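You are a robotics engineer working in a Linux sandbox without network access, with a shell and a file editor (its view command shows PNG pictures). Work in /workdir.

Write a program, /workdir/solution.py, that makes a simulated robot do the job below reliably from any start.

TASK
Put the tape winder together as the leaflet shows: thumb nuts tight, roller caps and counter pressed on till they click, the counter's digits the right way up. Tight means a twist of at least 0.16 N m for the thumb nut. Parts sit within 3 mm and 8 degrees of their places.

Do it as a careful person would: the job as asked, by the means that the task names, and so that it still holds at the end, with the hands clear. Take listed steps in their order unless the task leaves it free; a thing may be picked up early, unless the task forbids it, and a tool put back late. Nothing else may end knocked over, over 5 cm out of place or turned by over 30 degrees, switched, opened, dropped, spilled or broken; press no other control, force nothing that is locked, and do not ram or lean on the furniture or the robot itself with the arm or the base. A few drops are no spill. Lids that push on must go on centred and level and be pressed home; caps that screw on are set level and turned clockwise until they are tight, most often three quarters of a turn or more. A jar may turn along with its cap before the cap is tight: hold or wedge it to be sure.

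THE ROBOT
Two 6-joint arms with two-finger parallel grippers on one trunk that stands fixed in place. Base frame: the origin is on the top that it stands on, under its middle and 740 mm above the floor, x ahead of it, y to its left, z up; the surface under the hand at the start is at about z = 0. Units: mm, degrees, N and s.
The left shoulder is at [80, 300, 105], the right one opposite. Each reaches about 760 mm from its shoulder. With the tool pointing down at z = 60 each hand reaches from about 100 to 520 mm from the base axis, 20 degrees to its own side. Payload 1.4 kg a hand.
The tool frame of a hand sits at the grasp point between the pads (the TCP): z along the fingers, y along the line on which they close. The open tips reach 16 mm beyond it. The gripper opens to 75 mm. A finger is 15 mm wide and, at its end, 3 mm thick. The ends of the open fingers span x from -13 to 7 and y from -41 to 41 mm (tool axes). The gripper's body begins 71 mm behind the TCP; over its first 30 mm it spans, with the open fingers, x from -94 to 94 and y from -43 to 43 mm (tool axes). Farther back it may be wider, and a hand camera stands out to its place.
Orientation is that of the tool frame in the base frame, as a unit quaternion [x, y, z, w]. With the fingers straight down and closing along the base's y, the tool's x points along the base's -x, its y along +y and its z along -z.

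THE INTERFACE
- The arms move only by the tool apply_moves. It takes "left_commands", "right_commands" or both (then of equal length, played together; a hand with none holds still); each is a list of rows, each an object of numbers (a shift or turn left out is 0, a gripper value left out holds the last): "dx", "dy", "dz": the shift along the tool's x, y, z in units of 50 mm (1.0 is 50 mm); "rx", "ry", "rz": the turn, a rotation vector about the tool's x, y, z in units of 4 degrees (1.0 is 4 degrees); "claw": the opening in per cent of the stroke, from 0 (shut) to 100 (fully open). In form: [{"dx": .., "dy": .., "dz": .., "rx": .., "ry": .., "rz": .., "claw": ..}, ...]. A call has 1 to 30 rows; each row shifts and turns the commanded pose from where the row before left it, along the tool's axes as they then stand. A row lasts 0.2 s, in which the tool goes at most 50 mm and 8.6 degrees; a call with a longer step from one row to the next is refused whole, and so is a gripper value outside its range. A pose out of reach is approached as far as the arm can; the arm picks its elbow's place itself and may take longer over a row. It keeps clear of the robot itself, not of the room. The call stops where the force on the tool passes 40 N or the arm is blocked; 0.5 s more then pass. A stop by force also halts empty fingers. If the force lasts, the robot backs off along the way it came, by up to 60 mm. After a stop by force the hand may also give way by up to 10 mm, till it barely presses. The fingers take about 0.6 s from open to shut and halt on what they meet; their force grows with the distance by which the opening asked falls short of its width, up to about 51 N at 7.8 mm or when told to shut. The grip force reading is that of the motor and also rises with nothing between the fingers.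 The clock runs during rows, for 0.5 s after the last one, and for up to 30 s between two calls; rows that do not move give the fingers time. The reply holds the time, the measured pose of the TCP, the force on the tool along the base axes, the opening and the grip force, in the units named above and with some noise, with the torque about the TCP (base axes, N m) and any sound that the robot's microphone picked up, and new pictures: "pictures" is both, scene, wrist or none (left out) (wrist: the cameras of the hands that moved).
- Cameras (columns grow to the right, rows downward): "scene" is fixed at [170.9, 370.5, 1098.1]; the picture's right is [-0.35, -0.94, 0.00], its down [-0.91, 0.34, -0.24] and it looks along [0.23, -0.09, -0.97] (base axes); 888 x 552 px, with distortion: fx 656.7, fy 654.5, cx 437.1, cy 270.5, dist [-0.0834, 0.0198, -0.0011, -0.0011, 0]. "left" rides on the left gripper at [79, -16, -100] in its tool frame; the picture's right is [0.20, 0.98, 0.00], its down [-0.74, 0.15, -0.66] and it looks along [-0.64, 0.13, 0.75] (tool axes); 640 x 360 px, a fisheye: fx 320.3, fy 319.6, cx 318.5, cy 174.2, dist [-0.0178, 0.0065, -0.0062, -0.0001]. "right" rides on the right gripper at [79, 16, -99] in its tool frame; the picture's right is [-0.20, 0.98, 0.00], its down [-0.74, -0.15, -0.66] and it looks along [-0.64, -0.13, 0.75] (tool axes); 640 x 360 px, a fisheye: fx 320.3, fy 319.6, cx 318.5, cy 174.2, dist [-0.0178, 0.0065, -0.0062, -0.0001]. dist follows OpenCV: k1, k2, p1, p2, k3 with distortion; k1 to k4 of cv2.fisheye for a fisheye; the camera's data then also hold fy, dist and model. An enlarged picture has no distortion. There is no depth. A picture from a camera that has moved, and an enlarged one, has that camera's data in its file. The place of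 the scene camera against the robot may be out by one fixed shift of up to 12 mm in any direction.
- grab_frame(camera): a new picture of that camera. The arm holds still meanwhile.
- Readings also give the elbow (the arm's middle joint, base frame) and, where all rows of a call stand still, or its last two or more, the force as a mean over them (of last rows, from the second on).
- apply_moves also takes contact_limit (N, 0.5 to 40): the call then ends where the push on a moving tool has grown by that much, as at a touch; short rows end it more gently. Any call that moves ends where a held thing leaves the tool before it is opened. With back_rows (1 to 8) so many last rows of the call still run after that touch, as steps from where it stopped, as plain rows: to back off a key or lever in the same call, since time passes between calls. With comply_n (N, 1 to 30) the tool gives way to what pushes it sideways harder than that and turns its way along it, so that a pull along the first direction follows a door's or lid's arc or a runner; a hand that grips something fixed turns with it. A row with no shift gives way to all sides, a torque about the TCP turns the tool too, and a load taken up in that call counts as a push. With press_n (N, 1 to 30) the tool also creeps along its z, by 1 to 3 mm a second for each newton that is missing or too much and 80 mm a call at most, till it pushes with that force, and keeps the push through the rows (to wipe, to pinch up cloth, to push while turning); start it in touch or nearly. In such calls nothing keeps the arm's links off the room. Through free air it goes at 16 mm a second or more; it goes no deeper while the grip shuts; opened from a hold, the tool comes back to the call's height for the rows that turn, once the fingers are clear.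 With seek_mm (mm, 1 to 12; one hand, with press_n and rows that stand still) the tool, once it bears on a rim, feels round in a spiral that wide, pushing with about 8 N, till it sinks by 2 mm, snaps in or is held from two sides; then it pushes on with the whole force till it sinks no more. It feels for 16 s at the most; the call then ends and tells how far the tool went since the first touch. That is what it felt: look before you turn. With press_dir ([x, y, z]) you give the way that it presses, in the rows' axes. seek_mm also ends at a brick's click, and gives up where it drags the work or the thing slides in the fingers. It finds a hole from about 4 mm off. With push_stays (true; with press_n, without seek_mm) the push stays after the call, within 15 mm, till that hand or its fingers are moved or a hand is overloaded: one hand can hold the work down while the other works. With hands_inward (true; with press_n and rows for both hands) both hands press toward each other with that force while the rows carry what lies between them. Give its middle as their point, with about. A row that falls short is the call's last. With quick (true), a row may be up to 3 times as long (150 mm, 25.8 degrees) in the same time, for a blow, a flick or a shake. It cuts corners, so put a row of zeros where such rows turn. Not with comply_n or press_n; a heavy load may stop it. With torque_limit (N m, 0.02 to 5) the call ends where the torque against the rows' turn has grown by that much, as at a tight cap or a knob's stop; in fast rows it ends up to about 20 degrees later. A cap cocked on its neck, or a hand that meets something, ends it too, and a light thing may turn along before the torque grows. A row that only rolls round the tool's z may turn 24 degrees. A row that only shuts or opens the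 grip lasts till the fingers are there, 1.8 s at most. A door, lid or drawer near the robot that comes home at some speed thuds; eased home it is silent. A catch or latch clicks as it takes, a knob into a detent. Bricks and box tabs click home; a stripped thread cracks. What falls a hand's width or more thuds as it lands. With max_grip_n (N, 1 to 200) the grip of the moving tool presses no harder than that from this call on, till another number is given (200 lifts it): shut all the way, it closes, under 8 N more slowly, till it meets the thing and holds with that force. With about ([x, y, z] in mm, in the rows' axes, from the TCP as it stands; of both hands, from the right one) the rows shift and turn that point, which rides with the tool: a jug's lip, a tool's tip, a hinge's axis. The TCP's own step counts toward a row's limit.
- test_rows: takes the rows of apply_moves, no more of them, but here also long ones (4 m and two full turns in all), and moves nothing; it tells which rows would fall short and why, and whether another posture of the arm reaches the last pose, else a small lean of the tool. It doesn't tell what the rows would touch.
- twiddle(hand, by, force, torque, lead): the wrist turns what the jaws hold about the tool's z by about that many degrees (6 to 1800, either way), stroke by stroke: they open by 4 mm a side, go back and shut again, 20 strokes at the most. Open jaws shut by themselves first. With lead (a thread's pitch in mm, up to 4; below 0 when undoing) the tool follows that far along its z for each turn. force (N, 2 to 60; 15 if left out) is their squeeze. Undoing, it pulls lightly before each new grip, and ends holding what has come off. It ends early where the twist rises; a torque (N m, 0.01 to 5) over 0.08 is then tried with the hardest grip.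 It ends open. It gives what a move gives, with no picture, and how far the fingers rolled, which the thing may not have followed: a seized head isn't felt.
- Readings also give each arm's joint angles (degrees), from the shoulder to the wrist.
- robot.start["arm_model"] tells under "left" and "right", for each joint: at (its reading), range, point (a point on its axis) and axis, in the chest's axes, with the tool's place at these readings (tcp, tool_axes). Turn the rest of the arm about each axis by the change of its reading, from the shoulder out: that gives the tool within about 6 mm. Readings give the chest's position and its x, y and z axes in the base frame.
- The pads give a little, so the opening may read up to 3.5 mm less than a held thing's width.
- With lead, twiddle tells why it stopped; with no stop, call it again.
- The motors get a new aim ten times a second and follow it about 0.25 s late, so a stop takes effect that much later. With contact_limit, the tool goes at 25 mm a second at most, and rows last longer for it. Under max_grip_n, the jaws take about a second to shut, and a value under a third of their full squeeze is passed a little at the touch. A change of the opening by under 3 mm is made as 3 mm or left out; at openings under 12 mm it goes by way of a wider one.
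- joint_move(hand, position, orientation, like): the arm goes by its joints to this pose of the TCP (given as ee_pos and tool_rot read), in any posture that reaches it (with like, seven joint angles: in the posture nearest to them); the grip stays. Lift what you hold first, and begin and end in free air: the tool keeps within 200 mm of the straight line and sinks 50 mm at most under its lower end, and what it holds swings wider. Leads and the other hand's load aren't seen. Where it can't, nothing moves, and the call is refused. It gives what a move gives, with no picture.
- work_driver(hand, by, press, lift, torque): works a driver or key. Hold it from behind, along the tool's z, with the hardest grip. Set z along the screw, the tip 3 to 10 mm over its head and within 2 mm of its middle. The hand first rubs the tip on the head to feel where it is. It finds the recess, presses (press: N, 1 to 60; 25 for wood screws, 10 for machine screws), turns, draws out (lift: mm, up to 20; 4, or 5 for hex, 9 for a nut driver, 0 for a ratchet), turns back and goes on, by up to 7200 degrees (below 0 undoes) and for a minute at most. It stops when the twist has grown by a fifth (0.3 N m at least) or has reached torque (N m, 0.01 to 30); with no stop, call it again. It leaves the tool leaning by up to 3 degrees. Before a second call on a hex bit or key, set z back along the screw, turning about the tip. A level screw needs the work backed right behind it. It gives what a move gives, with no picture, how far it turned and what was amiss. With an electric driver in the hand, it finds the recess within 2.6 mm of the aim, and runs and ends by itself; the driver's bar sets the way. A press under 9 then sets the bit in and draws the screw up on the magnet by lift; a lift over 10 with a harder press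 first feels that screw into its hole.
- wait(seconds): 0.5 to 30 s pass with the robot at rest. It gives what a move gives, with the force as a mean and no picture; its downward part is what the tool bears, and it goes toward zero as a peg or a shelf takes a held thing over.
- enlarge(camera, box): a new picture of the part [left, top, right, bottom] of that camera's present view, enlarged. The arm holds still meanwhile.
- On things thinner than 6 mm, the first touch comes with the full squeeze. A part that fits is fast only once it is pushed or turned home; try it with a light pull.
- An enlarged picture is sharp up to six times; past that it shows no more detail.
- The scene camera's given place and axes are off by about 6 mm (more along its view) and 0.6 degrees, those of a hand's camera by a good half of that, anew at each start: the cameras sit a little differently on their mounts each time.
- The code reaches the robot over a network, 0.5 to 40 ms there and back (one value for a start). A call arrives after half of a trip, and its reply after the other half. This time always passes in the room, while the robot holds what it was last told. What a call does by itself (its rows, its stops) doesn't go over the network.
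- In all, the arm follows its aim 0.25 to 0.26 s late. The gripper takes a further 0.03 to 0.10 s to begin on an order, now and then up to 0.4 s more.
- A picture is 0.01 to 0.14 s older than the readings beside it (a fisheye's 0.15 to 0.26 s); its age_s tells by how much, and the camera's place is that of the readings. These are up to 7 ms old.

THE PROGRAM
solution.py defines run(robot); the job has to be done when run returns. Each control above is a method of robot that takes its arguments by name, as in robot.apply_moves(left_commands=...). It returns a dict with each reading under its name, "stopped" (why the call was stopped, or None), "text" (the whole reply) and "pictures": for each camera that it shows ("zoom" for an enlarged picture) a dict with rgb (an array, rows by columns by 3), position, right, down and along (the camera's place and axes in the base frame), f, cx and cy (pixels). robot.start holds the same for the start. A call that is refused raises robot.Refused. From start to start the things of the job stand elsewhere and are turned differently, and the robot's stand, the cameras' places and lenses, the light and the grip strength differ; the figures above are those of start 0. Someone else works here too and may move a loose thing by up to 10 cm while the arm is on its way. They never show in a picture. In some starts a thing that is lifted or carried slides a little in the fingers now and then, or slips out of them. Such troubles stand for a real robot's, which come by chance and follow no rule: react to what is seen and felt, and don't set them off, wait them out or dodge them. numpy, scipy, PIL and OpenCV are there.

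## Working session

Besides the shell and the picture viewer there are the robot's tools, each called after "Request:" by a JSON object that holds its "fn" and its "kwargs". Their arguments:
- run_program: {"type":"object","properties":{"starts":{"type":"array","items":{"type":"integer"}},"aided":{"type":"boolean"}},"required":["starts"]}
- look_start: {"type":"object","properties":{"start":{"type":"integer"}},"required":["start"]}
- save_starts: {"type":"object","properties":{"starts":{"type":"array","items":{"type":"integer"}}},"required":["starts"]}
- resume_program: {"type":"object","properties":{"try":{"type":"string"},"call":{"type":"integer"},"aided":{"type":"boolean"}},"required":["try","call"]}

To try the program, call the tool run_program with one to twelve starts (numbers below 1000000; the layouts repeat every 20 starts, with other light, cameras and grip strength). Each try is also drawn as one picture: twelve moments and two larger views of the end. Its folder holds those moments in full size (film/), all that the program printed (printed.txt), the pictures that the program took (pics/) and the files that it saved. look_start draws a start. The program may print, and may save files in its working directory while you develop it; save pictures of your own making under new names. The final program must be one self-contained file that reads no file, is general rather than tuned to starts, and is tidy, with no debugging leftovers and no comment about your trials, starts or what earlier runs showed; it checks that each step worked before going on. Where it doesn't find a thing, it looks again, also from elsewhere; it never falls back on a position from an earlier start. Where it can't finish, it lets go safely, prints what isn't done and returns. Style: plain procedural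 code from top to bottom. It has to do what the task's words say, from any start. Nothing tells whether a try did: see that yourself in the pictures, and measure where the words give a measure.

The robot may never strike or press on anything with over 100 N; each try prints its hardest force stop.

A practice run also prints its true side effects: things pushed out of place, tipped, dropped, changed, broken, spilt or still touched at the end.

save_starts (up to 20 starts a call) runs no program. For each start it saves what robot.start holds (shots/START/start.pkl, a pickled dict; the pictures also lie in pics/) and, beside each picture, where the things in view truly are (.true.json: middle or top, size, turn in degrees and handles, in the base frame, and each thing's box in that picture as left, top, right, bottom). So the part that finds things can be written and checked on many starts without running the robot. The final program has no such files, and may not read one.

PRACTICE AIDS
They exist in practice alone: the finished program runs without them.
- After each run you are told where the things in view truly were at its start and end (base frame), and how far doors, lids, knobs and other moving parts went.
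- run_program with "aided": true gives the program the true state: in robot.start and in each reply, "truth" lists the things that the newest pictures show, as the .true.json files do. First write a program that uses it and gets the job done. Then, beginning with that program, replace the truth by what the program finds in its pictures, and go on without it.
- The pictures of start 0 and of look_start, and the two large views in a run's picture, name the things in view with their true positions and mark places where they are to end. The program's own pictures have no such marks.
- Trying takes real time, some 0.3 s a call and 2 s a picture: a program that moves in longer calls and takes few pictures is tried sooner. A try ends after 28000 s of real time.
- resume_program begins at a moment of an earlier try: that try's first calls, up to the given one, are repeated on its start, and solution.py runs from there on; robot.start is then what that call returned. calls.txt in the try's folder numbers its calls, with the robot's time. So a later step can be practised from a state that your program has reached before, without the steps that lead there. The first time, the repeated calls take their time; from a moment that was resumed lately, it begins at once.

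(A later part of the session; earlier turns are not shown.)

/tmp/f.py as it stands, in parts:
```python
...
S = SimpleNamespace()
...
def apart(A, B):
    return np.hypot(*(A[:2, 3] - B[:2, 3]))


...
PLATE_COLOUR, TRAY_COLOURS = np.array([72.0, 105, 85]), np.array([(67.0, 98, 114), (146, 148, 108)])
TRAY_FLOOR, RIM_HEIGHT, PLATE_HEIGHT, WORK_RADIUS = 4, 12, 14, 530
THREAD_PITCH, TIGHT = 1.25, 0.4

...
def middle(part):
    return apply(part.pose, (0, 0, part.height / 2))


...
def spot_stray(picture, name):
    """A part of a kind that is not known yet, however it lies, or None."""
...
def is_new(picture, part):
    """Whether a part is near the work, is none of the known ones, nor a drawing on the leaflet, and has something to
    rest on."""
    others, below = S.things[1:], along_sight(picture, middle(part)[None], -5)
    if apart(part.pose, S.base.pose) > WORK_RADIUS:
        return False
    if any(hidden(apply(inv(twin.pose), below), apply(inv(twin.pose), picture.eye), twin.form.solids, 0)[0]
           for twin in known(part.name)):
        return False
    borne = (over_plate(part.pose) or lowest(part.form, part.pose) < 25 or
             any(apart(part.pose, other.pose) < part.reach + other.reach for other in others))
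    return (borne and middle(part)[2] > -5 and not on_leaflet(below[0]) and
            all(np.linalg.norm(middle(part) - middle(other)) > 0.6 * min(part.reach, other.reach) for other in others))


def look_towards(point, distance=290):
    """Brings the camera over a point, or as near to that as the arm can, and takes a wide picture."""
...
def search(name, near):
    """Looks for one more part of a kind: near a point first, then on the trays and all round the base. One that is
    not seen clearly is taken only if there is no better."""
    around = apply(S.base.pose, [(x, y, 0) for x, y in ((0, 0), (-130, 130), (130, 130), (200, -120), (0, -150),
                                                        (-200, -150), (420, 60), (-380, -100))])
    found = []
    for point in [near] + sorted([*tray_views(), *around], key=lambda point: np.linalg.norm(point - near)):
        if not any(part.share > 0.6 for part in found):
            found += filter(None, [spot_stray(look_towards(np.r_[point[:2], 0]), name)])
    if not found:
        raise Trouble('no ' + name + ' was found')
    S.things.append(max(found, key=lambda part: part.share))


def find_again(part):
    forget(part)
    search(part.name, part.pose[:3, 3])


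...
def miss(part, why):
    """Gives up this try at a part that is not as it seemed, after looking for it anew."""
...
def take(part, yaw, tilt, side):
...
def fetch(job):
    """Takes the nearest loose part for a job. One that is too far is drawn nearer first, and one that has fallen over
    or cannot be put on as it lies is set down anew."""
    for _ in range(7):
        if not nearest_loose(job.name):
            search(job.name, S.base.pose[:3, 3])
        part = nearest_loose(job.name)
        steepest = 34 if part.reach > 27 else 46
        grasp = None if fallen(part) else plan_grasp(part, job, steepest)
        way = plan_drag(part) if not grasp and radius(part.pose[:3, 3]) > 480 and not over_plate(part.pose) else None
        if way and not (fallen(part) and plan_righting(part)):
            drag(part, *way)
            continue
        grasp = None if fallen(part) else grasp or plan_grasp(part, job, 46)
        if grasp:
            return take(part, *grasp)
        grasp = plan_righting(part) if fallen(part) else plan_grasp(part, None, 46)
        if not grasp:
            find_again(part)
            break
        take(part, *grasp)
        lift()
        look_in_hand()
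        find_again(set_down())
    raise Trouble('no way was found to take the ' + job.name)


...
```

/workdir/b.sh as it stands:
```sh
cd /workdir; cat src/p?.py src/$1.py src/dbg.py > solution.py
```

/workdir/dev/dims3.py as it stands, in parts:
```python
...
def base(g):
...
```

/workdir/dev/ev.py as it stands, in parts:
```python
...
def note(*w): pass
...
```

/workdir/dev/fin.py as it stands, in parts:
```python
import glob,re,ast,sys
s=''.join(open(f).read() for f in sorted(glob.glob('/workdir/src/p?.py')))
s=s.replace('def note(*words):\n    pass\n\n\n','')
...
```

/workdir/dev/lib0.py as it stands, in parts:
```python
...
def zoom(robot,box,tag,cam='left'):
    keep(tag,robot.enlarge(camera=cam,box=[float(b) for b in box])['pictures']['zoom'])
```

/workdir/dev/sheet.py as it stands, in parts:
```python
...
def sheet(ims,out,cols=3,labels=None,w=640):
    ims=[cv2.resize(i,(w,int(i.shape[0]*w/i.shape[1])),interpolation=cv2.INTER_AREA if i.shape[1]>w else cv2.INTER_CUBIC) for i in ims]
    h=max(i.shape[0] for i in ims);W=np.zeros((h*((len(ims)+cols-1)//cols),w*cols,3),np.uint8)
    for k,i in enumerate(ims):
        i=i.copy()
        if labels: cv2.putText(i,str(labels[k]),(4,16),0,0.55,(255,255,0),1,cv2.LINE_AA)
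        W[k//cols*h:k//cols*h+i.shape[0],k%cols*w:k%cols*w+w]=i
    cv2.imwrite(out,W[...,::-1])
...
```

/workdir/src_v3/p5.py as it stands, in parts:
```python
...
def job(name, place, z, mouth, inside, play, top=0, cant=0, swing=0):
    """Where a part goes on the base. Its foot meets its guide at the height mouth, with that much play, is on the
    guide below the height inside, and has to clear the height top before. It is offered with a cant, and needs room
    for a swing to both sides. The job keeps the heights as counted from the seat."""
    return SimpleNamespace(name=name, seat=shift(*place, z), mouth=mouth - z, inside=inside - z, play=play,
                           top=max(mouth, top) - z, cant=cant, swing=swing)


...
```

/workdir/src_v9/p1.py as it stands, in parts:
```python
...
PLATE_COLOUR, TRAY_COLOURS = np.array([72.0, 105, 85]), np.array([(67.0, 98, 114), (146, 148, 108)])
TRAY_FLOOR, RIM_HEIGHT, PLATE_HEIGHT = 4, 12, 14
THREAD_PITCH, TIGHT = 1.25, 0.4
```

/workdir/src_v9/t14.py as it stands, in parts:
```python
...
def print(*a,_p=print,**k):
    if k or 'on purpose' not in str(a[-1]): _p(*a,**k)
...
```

```bash
cd /workdir; python3 - <<'E'
import glob
def R(a,b):
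    r=[f for f in glob.glob('src/p?.py') if a in open(f).read()]; assert len(r)==1,(a,r); s=open(r[0]).read(); assert s.count(a)==1; open(r[0],'w').write(s.replace(a,b))
R('''    if apart(part.pose, S.base.pose) > WORK_RADIUS:
''','''    if apart(part.pose, S.base.pose) > WORK_RADIUS or apart(part.pose, np.eye(4)) < TRUNK_RADIUS:
''')
R('''TRAY_FLOOR, RIM_HEIGHT, PLATE_HEIGHT, WORK_RADIUS = 4, 12, 14, 530
''','''TRAY_FLOOR, RIM_HEIGHT, PLATE_HEIGHT = 4, 12, 14
WORK_RADIUS, TRUNK_RADIUS = 530, 85
''')
R('''    """Whether a part is near the work, is none of the known ones, nor a drawing on the leaflet, and has something to
    rest on."""''','''    """Whether a part is near the work, has something to rest on, and is neither a known one, nor a piece of the robot,
    nor a drawing on the leaflet."""''')
R('''        if not any(part.share > 0.6 for part in found):
            found += filter(None, [spot_stray(look_towards(np.r_[point[:2], 0]), name)])
            note('search', name, point, [(middle(part), part.share) for part in found])
''','''        if any(part.share > 0.6 for part in found):
            break
        try:
            found += filter(None, [spot_stray(look_towards(np.r_[point[:2], 0]), name)])
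            note('search', name, point, [(middle(part), part.share) for part in found])
        except Trouble as trouble:
            print('Looking from elsewhere:', trouble)
''')
R('''        if not grasp:
            find_again(part)
            break
        take(part, *grasp)
''','''        if not grasp:
            miss(part, 'the ' + job.name + ' cannot be taken as it lies')
        take(part, *grasp)
''')
E
python3 dev/fin.py /tmp/f.py; sh b.sh t24; python3 -c "import solution"
```

```text
1954 lines
```

Request:
{"fn": "run_program", "kwargs": {"starts": [141,150]}}

```text
start 141: the program ran to its end; ended at 1717 s after 874 calls; force stops 0; side effects: none; picture: runs/066_start141/film.png
truly, at the start (base frame, mm): winder base middle [373.0, 290.0, 34.0], turned -131.0 degrees; lower flange middle [707.0, 445.0, 14.0], turned -135.0 degrees; lower flange middle [622.0, 361.0, 14.0], turned -135.0 degrees; full roll middle [631.0, 539.0, 14.0], turned -135.0 degrees; upper flange middle [304.0, 42.0, 12.0], turned -135.0 degrees; empty core middle [576.0, 484.0, 14.0], turned -135.0 degrees; crank flange middle [219.0, -42.0, 12.0], turned -135.0 degrees; guide roller middle [260.0, 120.0, 16.0], turned -135.0 degrees; guide roller middle [222.0, 82.0, 16.0], turned -135.0 degrees; guide roller middle [184.0, 44.0, 16.0], turned -135.0 degrees; thumb nut middle [99.0, 47.0, 13.0], turned 135.0 degrees; thumb nut middle [143.0, 3.0, 13.0], turned 135.0 degrees; roller cap middle [216.0, 164.0, 11.0], turned 135.0 degrees; roller cap middle [178.0, 126.0, 11.0], turned 135.0 degrees; roller cap middle [140.0, 88.0, 11.0], turned 135.0 degrees; counter middle [525.0, 433.0, 23.0], turned -135.0 degrees
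truly, at the end (base frame, mm): winder base middle [373.0, 290.0, 34.0], turned -131.0 degrees; lower flange middle [331.0, 213.0, 28.0], turned -158.0 degrees; lower flange middle [445.0, 342.0, 28.0], turned -132.0 degrees; full roll middle [445.0, 342.0, 31.0], turned -126.0 degrees; upper flange middle [444.0, 341.0, 49.0], turned -81.0 degrees; empty core middle [330.0, 213.0, 31.0], turned -175.0 degrees; crank flange middle [331.0, 213.0, 49.0], turned -131.0 degrees; guide roller middle [370.0, 375.0, 30.0], turned -132.0 degrees; guide roller middle [342.0, 317.0, 30.0], turned -82.0 degrees; guide roller middle [288.0, 282.0, 30.0], turned -74.0 degrees; thumb nut middle [331.0, 213.0, 67.0], turned 166.0 degrees; thumb nut middle [445.0, 342.0, 67.0], turned -144.0 degrees; roller cap middle [370.0, 375.0, 50.0], turned 140.0 degrees; roller cap middle [343.0, 317.0, 50.0], turned -168.0 degrees; roller cap middle [288.0, 282.0, 50.0], turned -163.0 degrees; counter middle [395.0, 270.0, 33.0], turned -131.0 degrees
The tape winder is put together.

start 150: the program ran to its end; ended at 1737 s after 899 calls; force stops 0; side effects: none; picture: runs/066_start150/film.png
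truly, at the start (base frame, mm): winder base middle [419.0, 243.0, 34.0], turned -135.0 degrees; lower flange middle [742.0, 410.0, 14.0], turned -135.0 degrees; lower flange middle [658.0, 325.0, 14.0], turned -135.0 degrees; full roll middle [666.0, 503.0, 14.0], turned -135.0 degrees; upper flange middle [346.0, -8.0, 12.0], turned -137.0 degrees; empty core middle [612.0, 449.0, 14.0], turned -135.0 degrees; crank flange middle [259.0, -90.0, 12.0], turned -137.0 degrees; guide roller middle [305.0, 71.0, 16.0], turned -137.0 degrees; guide roller middle [265.0, 34.0, 16.0], turned -137.0 degrees; guide roller middle [226.0, -3.0, 16.0], turned -137.0 degrees; thumb nut middle [141.0, 2.0, 13.0], turned 133.0 degrees; thumb nut middle [184.0, -43.0, 13.0], turned 133.0 degrees; roller cap middle [262.0, 116.0, 11.0], turned 133.0 degrees; roller cap middle [223.0, 79.0, 11.0], turned 133.0 degrees; roller cap middle [184.0, 42.0, 11.0], turned 133.0 degrees; counter middle [560.0, 397.0, 23.0], turned -135.0 degrees
truly, at the end (base frame, mm): winder base middle [419.0, 243.0, 34.0], turned -135.0 degrees; lower flange middle [371.0, 169.0, 28.0], turned -154.0 degrees; lower flange middle [493.0, 290.0, 28.0], turned -135.0 degrees; full roll middle [493.0, 290.0, 31.0], turned -133.0 degrees; upper flange middle [493.0, 290.0, 49.0], turned -95.0 degrees; empty core middle [371.0, 169.0, 31.0], turned -173.0 degrees; crank flange middle [371.0, 168.0, 49.0], turned -135.0 degrees; guide roller middle [422.0, 328.0, 30.0], turned -89.0 degrees; guide roller middle [390.0, 272.0, 30.0], turned -89.0 degrees; guide roller middle [333.0, 241.0, 30.0], turned -91.0 degrees; thumb nut middle [372.0, 168.0, 67.0], turned 162.0 degrees; thumb nut middle [494.0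, 290.0, 67.0], turned -152.0 degrees; roller cap middle [422.0, 328.0, 50.0], turned 178.0 degrees; roller cap middle [391.0, 272.0, 50.0], turned -173.0 degrees; roller cap middle [334.0, 241.0, 50.0], turned -178.0 degrees; counter middle [440.0, 222.0, 33.0], turned -135.0 degrees
The tape winder is put together.
```

```bash
cd /workdir; cp -r src src_v10; python3 dev/fin.py /workdir/solution.py; python3 -c "import solution"; cp solution.py dev/final_067.py; grep -n "DBG\|pickle\|open(\|note\b\|checkpoint\|truth" solution.py; grep -n -A1 "except S.robot.Refused" solution.py
```

```text
1954 lines
872:    """Looks at the base from many postures to learn how far the joint readings are from the truth."""
444:    except S.robot.Refused:
445-        pass
```

Request:
{"fn": "run_program", "kwargs": {"starts": [160,161,162,163,164,165,166,167,168,169,170,171]}}

```text
start 160: the program ran to its end; ended at 1671 s after 871 calls; force stops 0; side effects: none; picture: runs/067_start160/film.png
truly, at the start (base frame, mm): winder base middle [438.0, 298.0, 34.0], turned -131.0 degrees; lower flange middle [778.0, 445.0, 14.0], turned -135.0 degrees; lower flange middle [693.0, 361.0, 14.0], turned -135.0 degrees; full roll middle [701.0, 539.0, 14.0], turned -135.0 degrees; upper flange middle [375.0, 42.0, 12.0], turned -135.0 degrees; empty core middle [647.0, 484.0, 14.0], turned -135.0 degrees; crank flange middle [290.0, -42.0, 12.0], turned -135.0 degrees; guide roller middle [331.0, 120.0, 16.0], turned -135.0 degrees; guide roller middle [293.0, 82.0, 16.0], turned -135.0 degrees; guide roller middle [255.0, 44.0, 16.0], turned -135.0 degrees; thumb nut middle [170.0, 47.0, 13.0], turned 135.0 degrees; thumb nut middle [214.0, 3.0, 13.0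], turned 135.0 degrees; roller cap middle [287.0, 164.0, 11.0], turned 135.0 degrees; roller cap middle [249.0, 126.0, 11.0], turned 135.0 degrees; roller cap middle [211.0, 88.0, 11.0], turned 135.0 degrees; counter middle [595.0, 433.0, 23.0], turned -135.0 degrees
truly, at the end (base frame, mm): winder base middle [438.0, 298.0, 34.0], turned -131.0 degrees; lower flange middle [397.0, 220.0, 28.0], turned -137.0 degrees; lower flange middle [509.0, 350.0, 28.0], turned -124.0 degrees; full roll middle [509.0, 350.0, 31.0], turned -115.0 degrees; upper flange middle [510.0, 350.0, 49.0], turned -87.0 degrees; empty core middle [396.0, 220.0, 31.0], turned -163.0 degrees; crank flange middle [397.0, 220.0, 49.0], turned -131.0 degrees; guide roller middle [354.0, 290.0, 30.0], turned -152.0 degrees; guide roller middle [435.0, 383.0, 30.0], turned -83.0 degrees; guide roller middle [408.0, 324.0, 30.0], turned -77.0 degrees; thumb nut middle [397.0, 220.0, 67.0], turned -179.0 degrees; thumb nut middle [510.0, 350.0, 67.0], turned -155.0 degrees; roller cap middle [354.0, 289.0, 50.0], turned 172.0 degrees; roller cap middle [435.0, 383.0, 50.0], turned 171.0 degrees; roller cap middle [408.0, 324.0, 50.0], turned -158.0 degrees; counter middle [461.0, 279.0, 33.0], turned -131.0 degrees
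The tape winder is put together.

start 161: the program ran to its end; ended at 1541 s after 781 calls; force stops 0; side effects: none; picture: runs/067_start161/film.png
truly, at the start (base frame, mm): winder base middle [373.0, 290.0, 34.0], turned -131.0 degrees; lower flange middle [707.0, 445.0, 14.0], turned -135.0 degrees; lower flange middle [622.0, 361.0, 14.0], turned -135.0 degrees; full roll middle [631.0, 539.0, 14.0], turned -135.0 degrees; upper flange middle [304.0, 42.0, 12.0], turned -135.0 degrees; empty core middle [576.0, 484.0, 14.0], turned -135.0 degrees; crank flange middle [219.0, -42.0, 12.0], turned -135.0 degrees; guide roller middle [260.0, 120.0, 16.0], turned -135.0 degrees; guide roller middle [222.0, 82.0, 16.0], turned -135.0 degrees; guide roller middle [184.0, 44.0, 16.0], turned -135.0 degrees; thumb nut middle [99.0, 47.0, 13.0], turned 135.0 degrees; thumb nut middle [143.0, 3.0, 13.0], turned 135.0 degrees; roller cap middle [216.0, 164.0, 11.0], turned 135.0 degrees; roller cap middle [178.0, 126.0, 11.0], turned 135.0 degrees; roller cap middle [140.0, 88.0, 11.0], turned 135.0 degrees; counter middle [525.0, 433.0, 23.0], turned -135.0 degrees
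truly, at the end (base frame, mm): winder base middle [373.0, 290.0, 34.0], turned -131.0 degrees; lower flange middle [331.0, 213.0, 28.0], turned -157.0 degrees; lower flange middle [444.0, 342.0, 28.0], turned -132.0 degrees; full roll middle [444.0, 342.0, 31.0], turned 134.0 degrees; upper flange middle [444.0, 342.0, 49.0], turned -81.0 degrees; empty core middle [331.0, 213.0, 31.0], turned -174.0 degrees; crank flange middle [331.0, 212.0, 49.0], turned -131.0 degrees; guide roller middle [370.0, 375.0, 30.0], turned -85.0 degrees; guide roller middle [343.0, 317.0, 30.0], turned -83.0 degrees; guide roller middle [288.0, 282.0, 30.0], turned -74.0 degrees; thumb nut middle [331.0, 213.0, 67.0], turned -176.0 degrees; thumb nut middle [445.0, 342.0, 67.0], turned -131.0 degrees; roller cap middle [370.0, 375.0, 50.0], turned -176.0 degrees; roller cap middle [343.0, 317.0, 50.0], turned -170.0 degrees; roller cap middle [288.0, 282.0, 50.0], turned -162.0 degrees; counter middle [395.0, 271.0, 33.0], turned -131.0 degrees
Trying again: the counter was not where it had been
The tape winder is put together.

start 162: the program ran to its end; ended at 2124 s after 1003 calls; force stops 0; side effects: none; picture: runs/067_start162/film.png
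truly, at the start (base frame, mm): winder base middle [470.0, 282.0, 34.0], turned -138.0 degrees; lower flange middle [778.0, 445.0, 14.0], turned -135.0 degrees; lower flange middle [693.0, 361.0, 14.0], turned -135.0 degrees; full roll middle [701.0, 539.0, 14.0], turned -135.0 degrees; upper flange middle [375.0, 42.0, 12.0], turned -135.0 degrees; empty core middle [647.0, 484.0, 14.0], turned -135.0 degrees; crank flange middle [290.0, -42.0, 12.0], turned -135.0 degrees; guide roller middle [331.0, 120.0, 16.0], turned -135.0 degrees; guide roller middle [293.0, 82.0, 16.0], turned -135.0 degrees; guide roller middle [255.0, 44.0, 16.0], turned -135.0 degrees; thumb nut middle [170.0, 47.0, 13.0], turned 135.0 degrees; thumb nut middle [214.0, 3.0, 13.0], turned 135.0 degrees; roller cap middle [287.0, 164.0, 11.0], turned 135.0 degrees; roller cap middle [249.0, 126.0, 11.0], turned 135.0 degrees; roller cap middle [211.0, 88.0, 11.0], turned 135.0 degrees; counter middle [595.0, 433.0, 23.0], turned -135.0 degrees
truly, at the end (base frame, mm): winder base middle [470.0, 282.0, 34.0], turned -138.0 degrees; lower flange middle [419.0, 209.0, 28.0], turned -161.0 degrees; lower flange middle [546.0, 325.0, 28.0], turned -132.0 degrees; full roll middle [546.0, 325.0, 31.0], turned -151.0 degrees; upper flange middle [546.0, 325.0, 49.0], turned -91.0 degrees; empty core middle [419.0, 209.0, 31.0], turned 103.0 degrees; crank flange middle [419.0, 209.0, 49.0], turned -138.0 degrees; guide roller middle [384.0, 283.0, 30.0], turned -101.0 degrees; guide roller middle [476.0, 366.0, 30.0], turned -80.0 degrees; guide roller middle [443.0, 312.0, 30.0], turned -74.0 degrees; thumb nut middle [419.0, 209.0, 67.0], turned 146.0 degrees; thumb nut middle [547.0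, 325.0, 67.0], turned -163.0 degrees; roller cap middle [385.0, 283.0, 50.0], turned 169.0 degrees; roller cap middle [477.0, 366.0, 50.0], turned -173.0 degrees; roller cap middle [443.0, 311.0, 50.0], turned -165.0 degrees; counter middle [490.0, 260.0, 33.0], turned -138.0 degrees
Trying again: a place is out of reach
Trying again: the lower flange cannot be put on as it lies in the fingers
Trying again: stopped in row 7 (left hand): the held thing left the tool; the commanded pose is now the measured one
Trying again: the upper flange was not where it had been
The tape winder is put together.

start 163: the program ran to its end; ended at 1789 s after 935 calls; force stops 0; side effects: none; picture: runs/067_start163/film.png
truly, at the start (base frame, mm): winder base middle [433.0, 311.0, 34.0], turned -133.0 degrees; lower flange middle [778.0, 445.0, 14.0], turned -135.0 degrees; lower flange middle [693.0, 361.0, 14.0], turned -135.0 degrees; full roll middle [701.0, 539.0, 14.0], turned -135.0 degrees; upper flange middle [375.0, 42.0, 12.0], turned -135.0 degrees; empty core middle [647.0, 484.0, 14.0], turned -135.0 degrees; crank flange middle [290.0, -42.0, 12.0], turned -135.0 degrees; guide roller middle [331.0, 120.0, 16.0], turned -135.0 degrees; guide roller middle [293.0, 82.0, 16.0], turned -135.0 degrees; guide roller middle [255.0, 44.0, 16.0], turned -135.0 degrees; thumb nut middle [170.0, 47.0, 13.0], turned 135.0 degrees; thumb nut middle [214.0, 3.0, 13.0], turned 135.0 degrees; roller cap middle [287.0, 164.0, 11.0], turned 135.0 degrees; roller cap middle [249.0, 126.0, 11.0], turned 135.0 degrees; roller cap middle [211.0, 88.0, 11.0], turned 135.0 degrees; counter middle [595.0, 433.0, 23.0], turned -135.0 degrees
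truly, at the end (base frame, mm): winder base middle [433.0, 311.0, 34.0], turned -133.0 degrees; lower flange middle [389.0, 235.0, 28.0], turned -148.0 degrees; lower flange middle [507.0, 361.0, 28.0], turned -120.0 degrees; full roll middle [507.0, 361.0, 31.0], turned -129.0 degrees; upper flange middle [506.0, 360.0, 49.0], turned -131.0 degrees; empty core middle [389.0, 235.0, 31.0], turned -156.0 degrees; crank flange middle [389.0, 235.0, 49.0], turned -133.0 degrees; guide roller middle [348.0, 305.0, 30.0], turned -105.0 degrees; guide roller middle [433.0, 396.0, 30.0], turned -74.0 degrees; guide roller middle [404.0, 338.0, 30.0], turned -74.0 degrees; thumb nut middle [389.0, 235.0, 67.0], turned 149.0 degrees; thumb nut middle [507.0, 361.0, 67.0], turned -156.0 degrees; roller cap middle [349.0, 306.0, 50.0], turned 163.0 degrees; roller cap middle [433.0, 396.0, 50.0], turned -164.0 degrees; roller cap middle [404.0, 339.0, 50.0], turned -161.0 degrees; counter middle [455.0, 291.0, 33.0], turned -133.0 degrees
The tape winder is put together.

start 164: the program ran to its end; ended at 1565 s after 821 calls; force stops 0; side effects: none; picture: runs/067_start164/film.png
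truly, at the start (base frame, mm): winder base middle [423.0, 244.0, 34.0], turned -140.0 degrees; lower flange middle [742.0, 410.0, 14.0], turned -135.0 degrees; lower flange middle [658.0, 325.0, 14.0], turned -135.0 degrees; full roll middle [666.0, 503.0, 14.0], turned -135.0 degrees; upper flange middle [339.0, 7.0, 12.0], turned -135.0 degrees; empty core middle [612.0, 449.0, 14.0], turned -135.0 degrees; crank flange middle [255.0, -78.0, 12.0], turned -135.0 degrees; guide roller middle [296.0, 85.0, 16.0], turned -135.0 degrees; guide roller middle [257.0, 47.0, 16.0], turned -135.0 degrees; guide roller middle [219.0, 8.0, 16.0], turned -135.0 degrees; thumb nut middle [134.0, 11.0, 13.0], turned 135.0 degrees; thumb nut middle [178.0, -33.0, 13.0], turned 135.0 degrees; roller cap middle [252.0, 129.0, 11.0], turned 135.0 degrees; roller cap middle [214.0, 91.0, 11.0], turned 135.0 degrees; roller cap middle [175.0, 52.0, 11.0], turned 135.0 degrees; counter middle [560.0, 397.0, 23.0], turned -135.0 degrees
truly, at the end (base frame, mm): winder base middle [423.0, 244.0, 34.0], turned -140.0 degrees; lower flange middle [370.0, 173.0, 28.0], turned -163.0 degrees; lower flange middle [501.0, 284.0, 28.0], turned -127.0 degrees; full roll middle [500.0, 284.0, 31.0], turned -147.0 degrees; upper flange middle [501.0, 284.0, 49.0], turned -88.0 degrees; empty core middle [369.0, 173.0, 31.0], turned -169.0 degrees; crank flange middle [370.0, 173.0, 49.0], turned -140.0 degrees; guide roller middle [432.0, 328.0, 30.0], turned -93.0 degrees; guide roller middle [396.0, 274.0, 30.0], turned -81.0 degrees; guide roller middle [338.0, 248.0, 30.0], turned -83.0 degrees; thumb nut middle [370.0, 173.0, 67.0], turned 177.0 degrees; thumb nut middle [501.0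, 284.0, 67.0], turned -155.0 degrees; roller cap middle [432.0, 328.0, 50.0], turned 114.0 degrees; roller cap middle [397.0, 274.0, 50.0], turned -168.0 degrees; roller cap middle [338.0, 248.0, 50.0], turned -177.0 degrees; counter middle [442.0, 221.0, 33.0], turned -140.0 degrees
Trying again: the full roll was not where it had been
The tape winder is put together.

start 165: the program ran to its end; ended at 1767 s after 911 calls; force stops 0; side effects: none; picture: runs/067_start165/film.png
truly, at the start (base frame, mm): winder base middle [445.0, 289.0, 34.0], turned -134.0 degrees; lower flange middle [778.0, 445.0, 14.0], turned -135.0 degrees; lower flange middle [693.0, 361.0, 14.0], turned -135.0 degrees; full roll middle [701.0, 539.0, 14.0], turned -135.0 degrees; upper flange middle [375.0, 42.0, 12.0], turned -135.0 degrees; empty core middle [647.0, 484.0, 14.0], turned -135.0 degrees; crank flange middle [290.0, -42.0, 12.0], turned -135.0 degrees; guide roller middle [331.0, 120.0, 16.0], turned -135.0 degrees; guide roller middle [293.0, 82.0, 16.0], turned -135.0 degrees; guide roller middle [255.0, 44.0, 16.0], turned -135.0 degrees; thumb nut middle [170.0, 47.0, 13.0], turned 135.0 degrees; thumb nut middle [214.0, 3.0, 13.0], turned 135.0 degrees; roller cap middle [287.0, 164.0, 11.0], turned 135.0 degrees; roller cap middle [249.0, 126.0, 11.0], turned 135.0 degrees; roller cap middle [211.0, 88.0, 11.0], turned 135.0 degrees; counter middle [595.0, 433.0, 23.0], turned -135.0 degrees
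truly, at the end (base frame, mm): winder base middle [445.0, 289.0, 34.0], turned -134.0 degrees; lower flange middle [399.0, 214.0, 28.0], turned -151.0 degrees; lower flange middle [519.0, 336.0, 28.0], turned -135.0 degrees; full roll middle [519.0, 335.0, 31.0], turned -126.0 degrees; upper flange middle [519.0, 337.0, 49.0], turned -91.0 degrees; empty core middle [399.0, 214.0, 31.0], turned -158.0 degrees; crank flange middle [399.0, 213.0, 49.0], turned -135.0 degrees; guide roller middle [359.0, 285.0, 30.0], turned -106.0 degrees; guide roller middle [446.0, 374.0, 30.0], turned -76.0 degrees; guide roller middle [416.0, 317.0, 30.0], turned -77.0 degrees; thumb nut middle [399.0, 214.0, 67.0], turned 157.0 degrees; thumb nut middle [519.0, 337.0, 67.0], turned -158.0 degrees; roller cap middle [360.0, 286.0, 50.0], turned 161.0 degrees; roller cap middle [447.0, 374.0, 50.0], turned -166.0 degrees; roller cap middle [416.0, 317.0, 50.0], turned -162.0 degrees; counter middle [466.0, 268.0, 33.0], turned -135.0 degrees
Trying again: the counter did not click
The tape winder is put together.

start 166: the program ran to its end; ended at 1493 s after 767 calls; force stops 0; side effects: none; picture: runs/067_start166/film.png
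truly, at the start (base frame, mm): winder base middle [411.0, 275.0, 34.0], turned -135.0 degrees; lower flange middle [742.0, 410.0, 14.0], turned -135.0 degrees; lower flange middle [658.0, 325.0, 14.0], turned -135.0 degrees; full roll middle [666.0, 503.0, 14.0], turned -135.0 degrees; upper flange middle [339.0, 7.0, 12.0], turned -135.0 degrees; empty core middle [612.0, 449.0, 14.0], turned -135.0 degrees; crank flange middle [255.0, -78.0, 12.0], turned -135.0 degrees; guide roller middle [296.0, 85.0, 16.0], turned -135.0 degrees; guide roller middle [257.0, 47.0, 16.0], turned -135.0 degrees; guide roller middle [219.0, 8.0, 16.0], turned -135.0 degrees; thumb nut middle [134.0, 11.0, 13.0], turned 135.0 degrees; thumb nut middle [178.0, -33.0, 13.0], turned 135.0 degrees; roller cap middle [252.0, 129.0, 11.0], turned 135.0 degrees; roller cap middle [214.0, 91.0, 11.0], turned 135.0 degrees; roller cap middle [175.0, 52.0, 11.0], turned 135.0 degrees; counter middle [560.0, 397.0, 23.0], turned -135.0 degrees
truly, at the end (base frame, mm): winder base middle [411.0, 275.0, 34.0], turned -135.0 degrees; lower flange middle [364.0, 200.0, 28.0], turned -140.0 degrees; lower flange middle [486.0, 321.0, 28.0], turned -133.0 degrees; full roll middle [486.0, 320.0, 31.0], turned -132.0 degrees; upper flange middle [486.0, 321.0, 49.0], turned -67.0 degrees; empty core middle [363.0, 200.0, 31.0], turned -165.0 degrees; crank flange middle [364.0, 200.0, 49.0], turned -135.0 degrees; guide roller middle [414.0, 360.0, 30.0], turned -87.0 degrees; guide roller middle [382.0, 303.0, 30.0], turned -78.0 degrees; guide roller middle [326.0, 272.0, 30.0], turned -80.0 degrees; thumb nut middle [364.0, 200.0, 67.0], turned 166.0 degrees; thumb nut middle [486.0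, 321.0, 67.0], turned -151.0 degrees; roller cap middle [414.0, 359.0, 50.0], turned -179.0 degrees; roller cap middle [383.0, 303.0, 50.0], turned -163.0 degrees; roller cap middle [326.0, 272.0, 50.0], turned -168.0 degrees; counter middle [432.0, 253.0, 33.0], turned -135.0 degrees
The tape winder is put together.

start 167: the program ran to its end; ended at 1491 s after 768 calls; force stops 0; side effects: none; picture: runs/067_start167/film.png
truly, at the start (base frame, mm): winder base middle [379.0, 283.0, 34.0], turned -136.0 degrees; lower flange middle [707.0, 445.0, 14.0], turned -135.0 degrees; lower flange middle [622.0, 361.0, 14.0], turned -135.0 degrees; full roll middle [631.0, 539.0, 14.0], turned -135.0 degrees; upper flange middle [304.0, 42.0, 12.0], turned -135.0 degrees; empty core middle [576.0, 484.0, 14.0], turned -135.0 degrees; crank flange middle [219.0, -42.0, 12.0], turned -135.0 degrees; guide roller middle [260.0, 120.0, 16.0], turned -135.0 degrees; guide roller middle [222.0, 82.0, 16.0], turned -135.0 degrees; guide roller middle [184.0, 44.0, 16.0], turned -135.0 degrees; thumb nut middle [99.0, 47.0, 13.0], turned 135.0 degrees; thumb nut middle [143.0, 3.0, 13.0], turned 135.0 degrees; roller cap middle [216.0, 164.0, 11.0], turned 135.0 degrees; roller cap middle [178.0, 126.0, 11.0], turned 135.0 degrees; roller cap middle [140.0, 88.0, 11.0], turned 135.0 degrees; counter middle [525.0, 433.0, 23.0], turned -135.0 degrees
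truly, at the end (base frame, mm): winder base middle [379.0, 283.0, 34.0], turned -136.0 degrees; lower flange middle [331.0, 209.0, 28.0], turned -163.0 degrees; lower flange middle [454.0, 328.0, 28.0], turned -137.0 degrees; full roll middle [453.0, 328.0, 31.0], turned -142.0 degrees; upper flange middle [454.0, 329.0, 49.0], turned -83.0 degrees; empty core middle [330.0, 209.0, 31.0], turned -171.0 degrees; crank flange middle [331.0, 209.0, 49.0], turned -135.0 degrees; guide roller middle [383.0, 368.0, 30.0], turned -79.0 degrees; guide roller middle [351.0, 312.0, 30.0], turned -76.0 degrees; guide roller middle [294.0, 281.0, 30.0], turned -76.0 degrees; thumb nut middle [331.0, 208.0, 67.0], turned 172.0 degrees; thumb nut middle [455.0, 329.0, 67.0], turned -145.0 degrees; roller cap middle [383.0, 368.0, 50.0], turned 129.0 degrees; roller cap middle [351.0, 311.0, 50.0], turned -163.0 degrees; roller cap middle [294.0, 281.0, 50.0], turned -160.0 degrees; counter middle [400.0, 261.0, 33.0], turned -136.0 degrees
The tape winder is put together.

start 168: the program ran to its end; ended at 1664 s after 845 calls; force stops 0; side effects: none; picture: runs/067_start168/film.png
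truly, at the start (base frame, mm): winder base middle [444.0, 296.0, 34.0], turned -141.0 degrees; lower flange middle [778.0, 445.0, 14.0], turned -135.0 degrees; lower flange middle [693.0, 361.0, 14.0], turned -135.0 degrees; full roll middle [701.0, 539.0, 14.0], turned -135.0 degrees; upper flange middle [375.0, 42.0, 12.0], turned -135.0 degrees; empty core middle [647.0, 484.0, 14.0], turned -135.0 degrees; crank flange middle [290.0, -42.0, 12.0], turned -135.0 degrees; guide roller middle [331.0, 120.0, 16.0], turned -135.0 degrees; guide roller middle [293.0, 82.0, 16.0], turned -135.0 degrees; guide roller middle [255.0, 44.0, 16.0], turned -135.0 degrees; thumb nut middle [170.0, 47.0, 13.0], turned 135.0 degrees; thumb nut middle [214.0, 3.0, 13.0], turned 135.0 degrees; roller cap middle [287.0, 164.0, 11.0], turned 135.0 degrees; roller cap middle [249.0, 126.0, 11.0], turned 135.0 degrees; roller cap middle [211.0, 88.0, 11.0], turned 135.0 degrees; counter middle [595.0, 433.0, 23.0], turned -135.0 degrees
truly, at the end (base frame, mm): winder base middle [444.0, 296.0, 34.0], turned -141.0 degrees; lower flange middle [389.0, 227.0, 28.0], turned -147.0 degrees; lower flange middle [523.0, 335.0, 28.0], turned -123.0 degrees; full roll middle [522.0, 335.0, 31.0], turned -145.0 degrees; upper flange middle [523.0, 335.0, 49.0], turned -87.0 degrees; empty core middle [389.0, 227.0, 31.0], turned -162.0 degrees; crank flange middle [389.0, 226.0, 49.0], turned -140.0 degrees; guide roller middle [359.0, 302.0, 30.0], turned -171.0 degrees; guide roller middle [455.0, 381.0, 30.0], turned -82.0 degrees; guide roller middle [418.0, 327.0, 30.0], turned -82.0 degrees; thumb nut middle [390.0, 226.0, 67.0], turned -178.0 degrees; thumb nut middle [523.0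, 335.0, 67.0], turned -163.0 degrees; roller cap middle [359.0, 302.0, 50.0], turned 101.0 degrees; roller cap middle [455.0, 380.0, 50.0], turned -174.0 degrees; roller cap middle [418.0, 327.0, 50.0], turned -170.0 degrees; counter middle [463.0, 273.0, 33.0], turned -141.0 degrees
The tape winder is put together.

start 169: the program ran to its end; ended at 1833 s after 939 calls; force stops 0; side effects: none; picture: runs/067_start169/film.png
truly, at the start (base frame, mm): winder base middle [447.0, 295.0, 34.0], turned -138.0 degrees; lower flange middle [778.0, 445.0, 14.0], turned -135.0 degrees; lower flange middle [693.0, 361.0, 14.0], turned -135.0 degrees; full roll middle [701.0, 539.0, 14.0], turned -135.0 degrees; upper flange middle [375.0, 42.0, 12.0], turned -135.0 degrees; empty core middle [647.0, 484.0, 14.0], turned -135.0 degrees; crank flange middle [290.0, -42.0, 12.0], turned -135.0 degrees; guide roller middle [331.0, 120.0, 16.0], turned -135.0 degrees; guide roller middle [293.0, 82.0, 16.0], turned -135.0 degrees; guide roller middle [255.0, 44.0, 16.0], turned -135.0 degrees; thumb nut middle [170.0, 47.0, 13.0], turned 135.0 degrees; thumb nut middle [214.0, 3.0, 13.0], turned 135.0 degrees; roller cap middle [287.0, 164.0, 11.0], turned 135.0 degrees; roller cap middle [249.0, 126.0, 11.0], turned 135.0 degrees; roller cap middle [211.0, 88.0, 11.0], turned 135.0 degrees; counter middle [595.0, 433.0, 23.0], turned -135.0 degrees
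truly, at the end (base frame, mm): winder base middle [447.0, 295.0, 34.0], turned -138.0 degrees; lower flange middle [396.0, 223.0, 28.0], turned -150.0 degrees; lower flange middle [525.0, 337.0, 28.0], turned -150.0 degrees; full roll middle [524.0, 337.0, 31.0], turned -151.0 degrees; upper flange middle [524.0, 337.0, 49.0], turned -94.0 degrees; empty core middle [396.0, 223.0, 31.0], turned 169.0 degrees; crank flange middle [396.0, 222.0, 49.0], turned -138.0 degrees; guide roller middle [362.0, 297.0, 30.0], turned -168.0 degrees; guide roller middle [454.0, 379.0, 30.0], turned -79.0 degrees; guide roller middle [420.0, 324.0, 30.0], turned -80.0 degrees; thumb nut middle [396.0, 222.0, 67.0], turned 165.0 degrees; thumb nut middle [524.0, 337.0, 67.0], turned -161.0 degrees; roller cap middle [362.0, 296.0, 50.0], turned 177.0 degrees; roller cap middle [454.0, 379.0, 50.0], turned -170.0 degrees; roller cap middle [420.0, 324.0, 50.0], turned -162.0 degrees; counter middle [467.0, 272.0, 33.0], turned -138.0 degrees
Trying again: the empty core was not where it had been
The tape winder is put together.

start 170: the program ran to its end; ended at 1620 s after 818 calls; force stops 0; side effects: none; picture: runs/067_start170/film.png
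truly, at the start (base frame, mm): winder base middle [419.0, 243.0, 34.0], turned -135.0 degrees; lower flange middle [742.0, 410.0, 14.0], turned -135.0 degrees; lower flange middle [658.0, 325.0, 14.0], turned -135.0 degrees; full roll middle [666.0, 503.0, 14.0], turned -135.0 degrees; upper flange middle [346.0, -8.0, 12.0], turned -137.0 degrees; empty core middle [612.0, 449.0, 14.0], turned -135.0 degrees; crank flange middle [259.0, -90.0, 12.0], turned -137.0 degrees; guide roller middle [305.0, 71.0, 16.0], turned -137.0 degrees; guide roller middle [265.0, 34.0, 16.0], turned -137.0 degrees; guide roller middle [226.0, -3.0, 16.0], turned -137.0 degrees; thumb nut middle [141.0, 2.0, 13.0], turned 133.0 degrees; thumb nut middle [184.0, -43.0, 13.0], turned 133.0 degrees; roller cap middle [262.0, 116.0, 11.0], turned 133.0 degrees; roller cap middle [223.0, 79.0, 11.0], turned 133.0 degrees; roller cap middle [184.0, 42.0, 11.0], turned 133.0 degrees; counter middle [560.0, 397.0, 23.0], turned -135.0 degrees
truly, at the end (base frame, mm): winder base middle [419.0, 243.0, 34.0], turned -135.0 degrees; lower flange middle [371.0, 169.0, 28.0], turned -169.0 degrees; lower flange middle [494.0, 290.0, 28.0], turned -122.0 degrees; full roll middle [494.0, 291.0, 31.0], turned -134.0 degrees; upper flange middle [493.0, 290.0, 49.0], turned -95.0 degrees; empty core middle [371.0, 169.0, 31.0], turned 96.0 degrees; crank flange middle [372.0, 169.0, 49.0], turned -135.0 degrees; guide roller middle [422.0, 328.0, 30.0], turned -88.0 degrees; guide roller middle [390.0, 272.0, 30.0], turned -88.0 degrees; guide roller middle [334.0, 241.0, 30.0], turned -91.0 degrees; thumb nut middle [372.0, 168.0, 67.0], turned 170.0 degrees; thumb nut middle [494.0,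 290.0, 67.0], turned -149.0 degrees; roller cap middle [422.0, 328.0, 50.0], turned 117.0 degrees; roller cap middle [390.0, 272.0, 50.0], turned -171.0 degrees; roller cap middle [334.0, 241.0, 50.0], turned -179.0 degrees; counter middle [440.0, 222.0, 33.0], turned -135.0 degrees
Trying again: the lower flange was not where it had been
The tape winder is put together.

start 171: the program ran to its end; ended at 1599 s after 821 calls; force stops 0; side effects: none; picture: runs/067_start171/film.png
truly, at the start (base frame, mm): winder base middle [404.0, 274.0, 34.0], turned -133.0 degrees; lower flange middle [707.0, 445.0, 14.0], turned -135.0 degrees; lower flange middle [622.0, 361.0, 14.0], turned -135.0 degrees; full roll middle [631.0, 539.0, 14.0], turned -135.0 degrees; upper flange middle [304.0, 42.0, 12.0], turned -135.0 degrees; empty core middle [576.0, 484.0, 14.0], turned -135.0 degrees; crank flange middle [219.0, -42.0, 12.0], turned -135.0 degrees; guide roller middle [260.0, 120.0, 16.0], turned -135.0 degrees; guide roller middle [222.0, 82.0, 16.0], turned -135.0 degrees; guide roller middle [184.0, 44.0, 16.0], turned -135.0 degrees; thumb nut middle [99.0, 47.0, 13.0], turned 135.0 degrees; thumb nut middle [143.0, 3.0, 13.0], turned 135.0 degrees; roller cap middle [216.0, 164.0, 11.0], turned 135.0 degrees; roller cap middle [178.0, 126.0, 11.0], turned 135.0 degrees; roller cap middle [140.0, 88.0, 11.0], turned 135.0 degrees; counter middle [525.0, 433.0, 23.0], turned -135.0 degrees
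truly, at the end (base frame, mm): winder base middle [404.0, 274.0, 34.0], turned -133.0 degrees; lower flange middle [360.0, 197.0, 28.0], turned -161.0 degrees; lower flange middle [477.0, 323.0, 28.0], turned -155.0 degrees; full roll middle [477.0, 323.0, 31.0], turned -116.0 degrees; upper flange middle [477.0, 323.0, 49.0], turned -82.0 degrees; empty core middle [359.0, 198.0, 31.0], turned -178.0 degrees; crank flange middle [360.0, 197.0, 49.0], turned -133.0 degrees; guide roller middle [404.0, 358.0, 30.0], turned -87.0 degrees; guide roller middle [375.0, 301.0, 30.0], turned -84.0 degrees; guide roller middle [319.0, 268.0, 30.0], turned -74.0 degrees; thumb nut middle [360.0, 197.0, 67.0], turned 173.0 degrees; thumb nut middle [478.0, 323.0, 67.0], turned -140.0 degrees; roller cap middle [404.0, 359.0, 50.0], turned -180.0 degrees; roller cap middle [375.0, 301.0, 50.0], turned -168.0 degrees; roller cap middle [320.0, 268.0, 50.0], turned -169.0 degrees; counter middle [426.0, 253.0, 33.0], turned -133.0 degrees
Trying again: the counter was not where it had been
The tape winder is put together.
```

View /workdir/runs/067_start162/film.png

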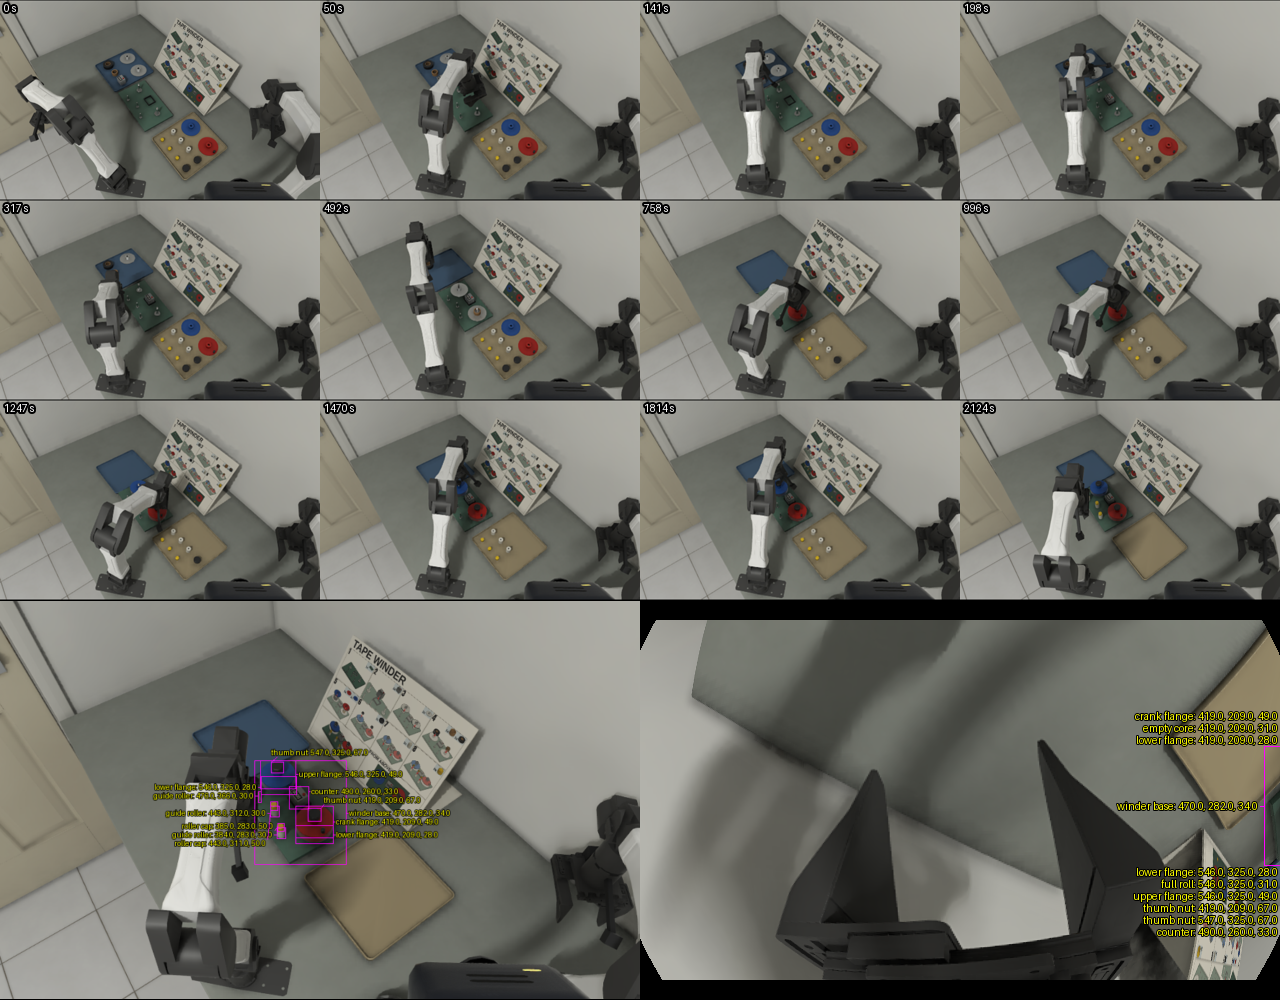

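```bash
cd /workdir; ls runs/067_start162 runs/067_start162/film; cat runs/067_start162/printed.txt; grep -v "enlarge$\|apply_moves$\|joint_move$" runs/067_start162/calls.txt | head; python3 - <<'E'
import sys,glob,os,cv2;sys.path.insert(0,'/workdir/dev');from sheet import sheet
ims=[]
for s in range(160,172):
    d='/workdir/runs/067_start%d'%s
    fs=sorted(glob.glob(d+'/pics/*zoom.png'),key=lambda f:int(os.path.basename(f).split('_')[0]))
    im=cv2.imread(fs[-1])[...,::-1].copy();cv2.putText(im,str(s),(5,40),0,1.3,(255,255,0),3);ims.append(im)
sheet(ims,'/workdir/pics/s.png',4,None,480)
E
```

```text
runs/067_start162:
calls.txt
film
film.png
pics
printed.txt
solution.py

runs/067_start162/film:
00_0s.png
01_50s.png
02_141s.png
03_198s.png
04_317s.png
05_492s.png
06_758s.png
07_996s.png
08_1247s.png
09_1470s.png
10_1814s.png
11_2124s.png
Trying again: a place is out of reach
Trying again: the lower flange cannot be put on as it lies in the fingers
Trying again: stopped in row 7 (left hand): the held thing left the tool; the commanded pose is now the measured one
Trying again: the upper flange was not where it had been
The tape winder is put together.
```

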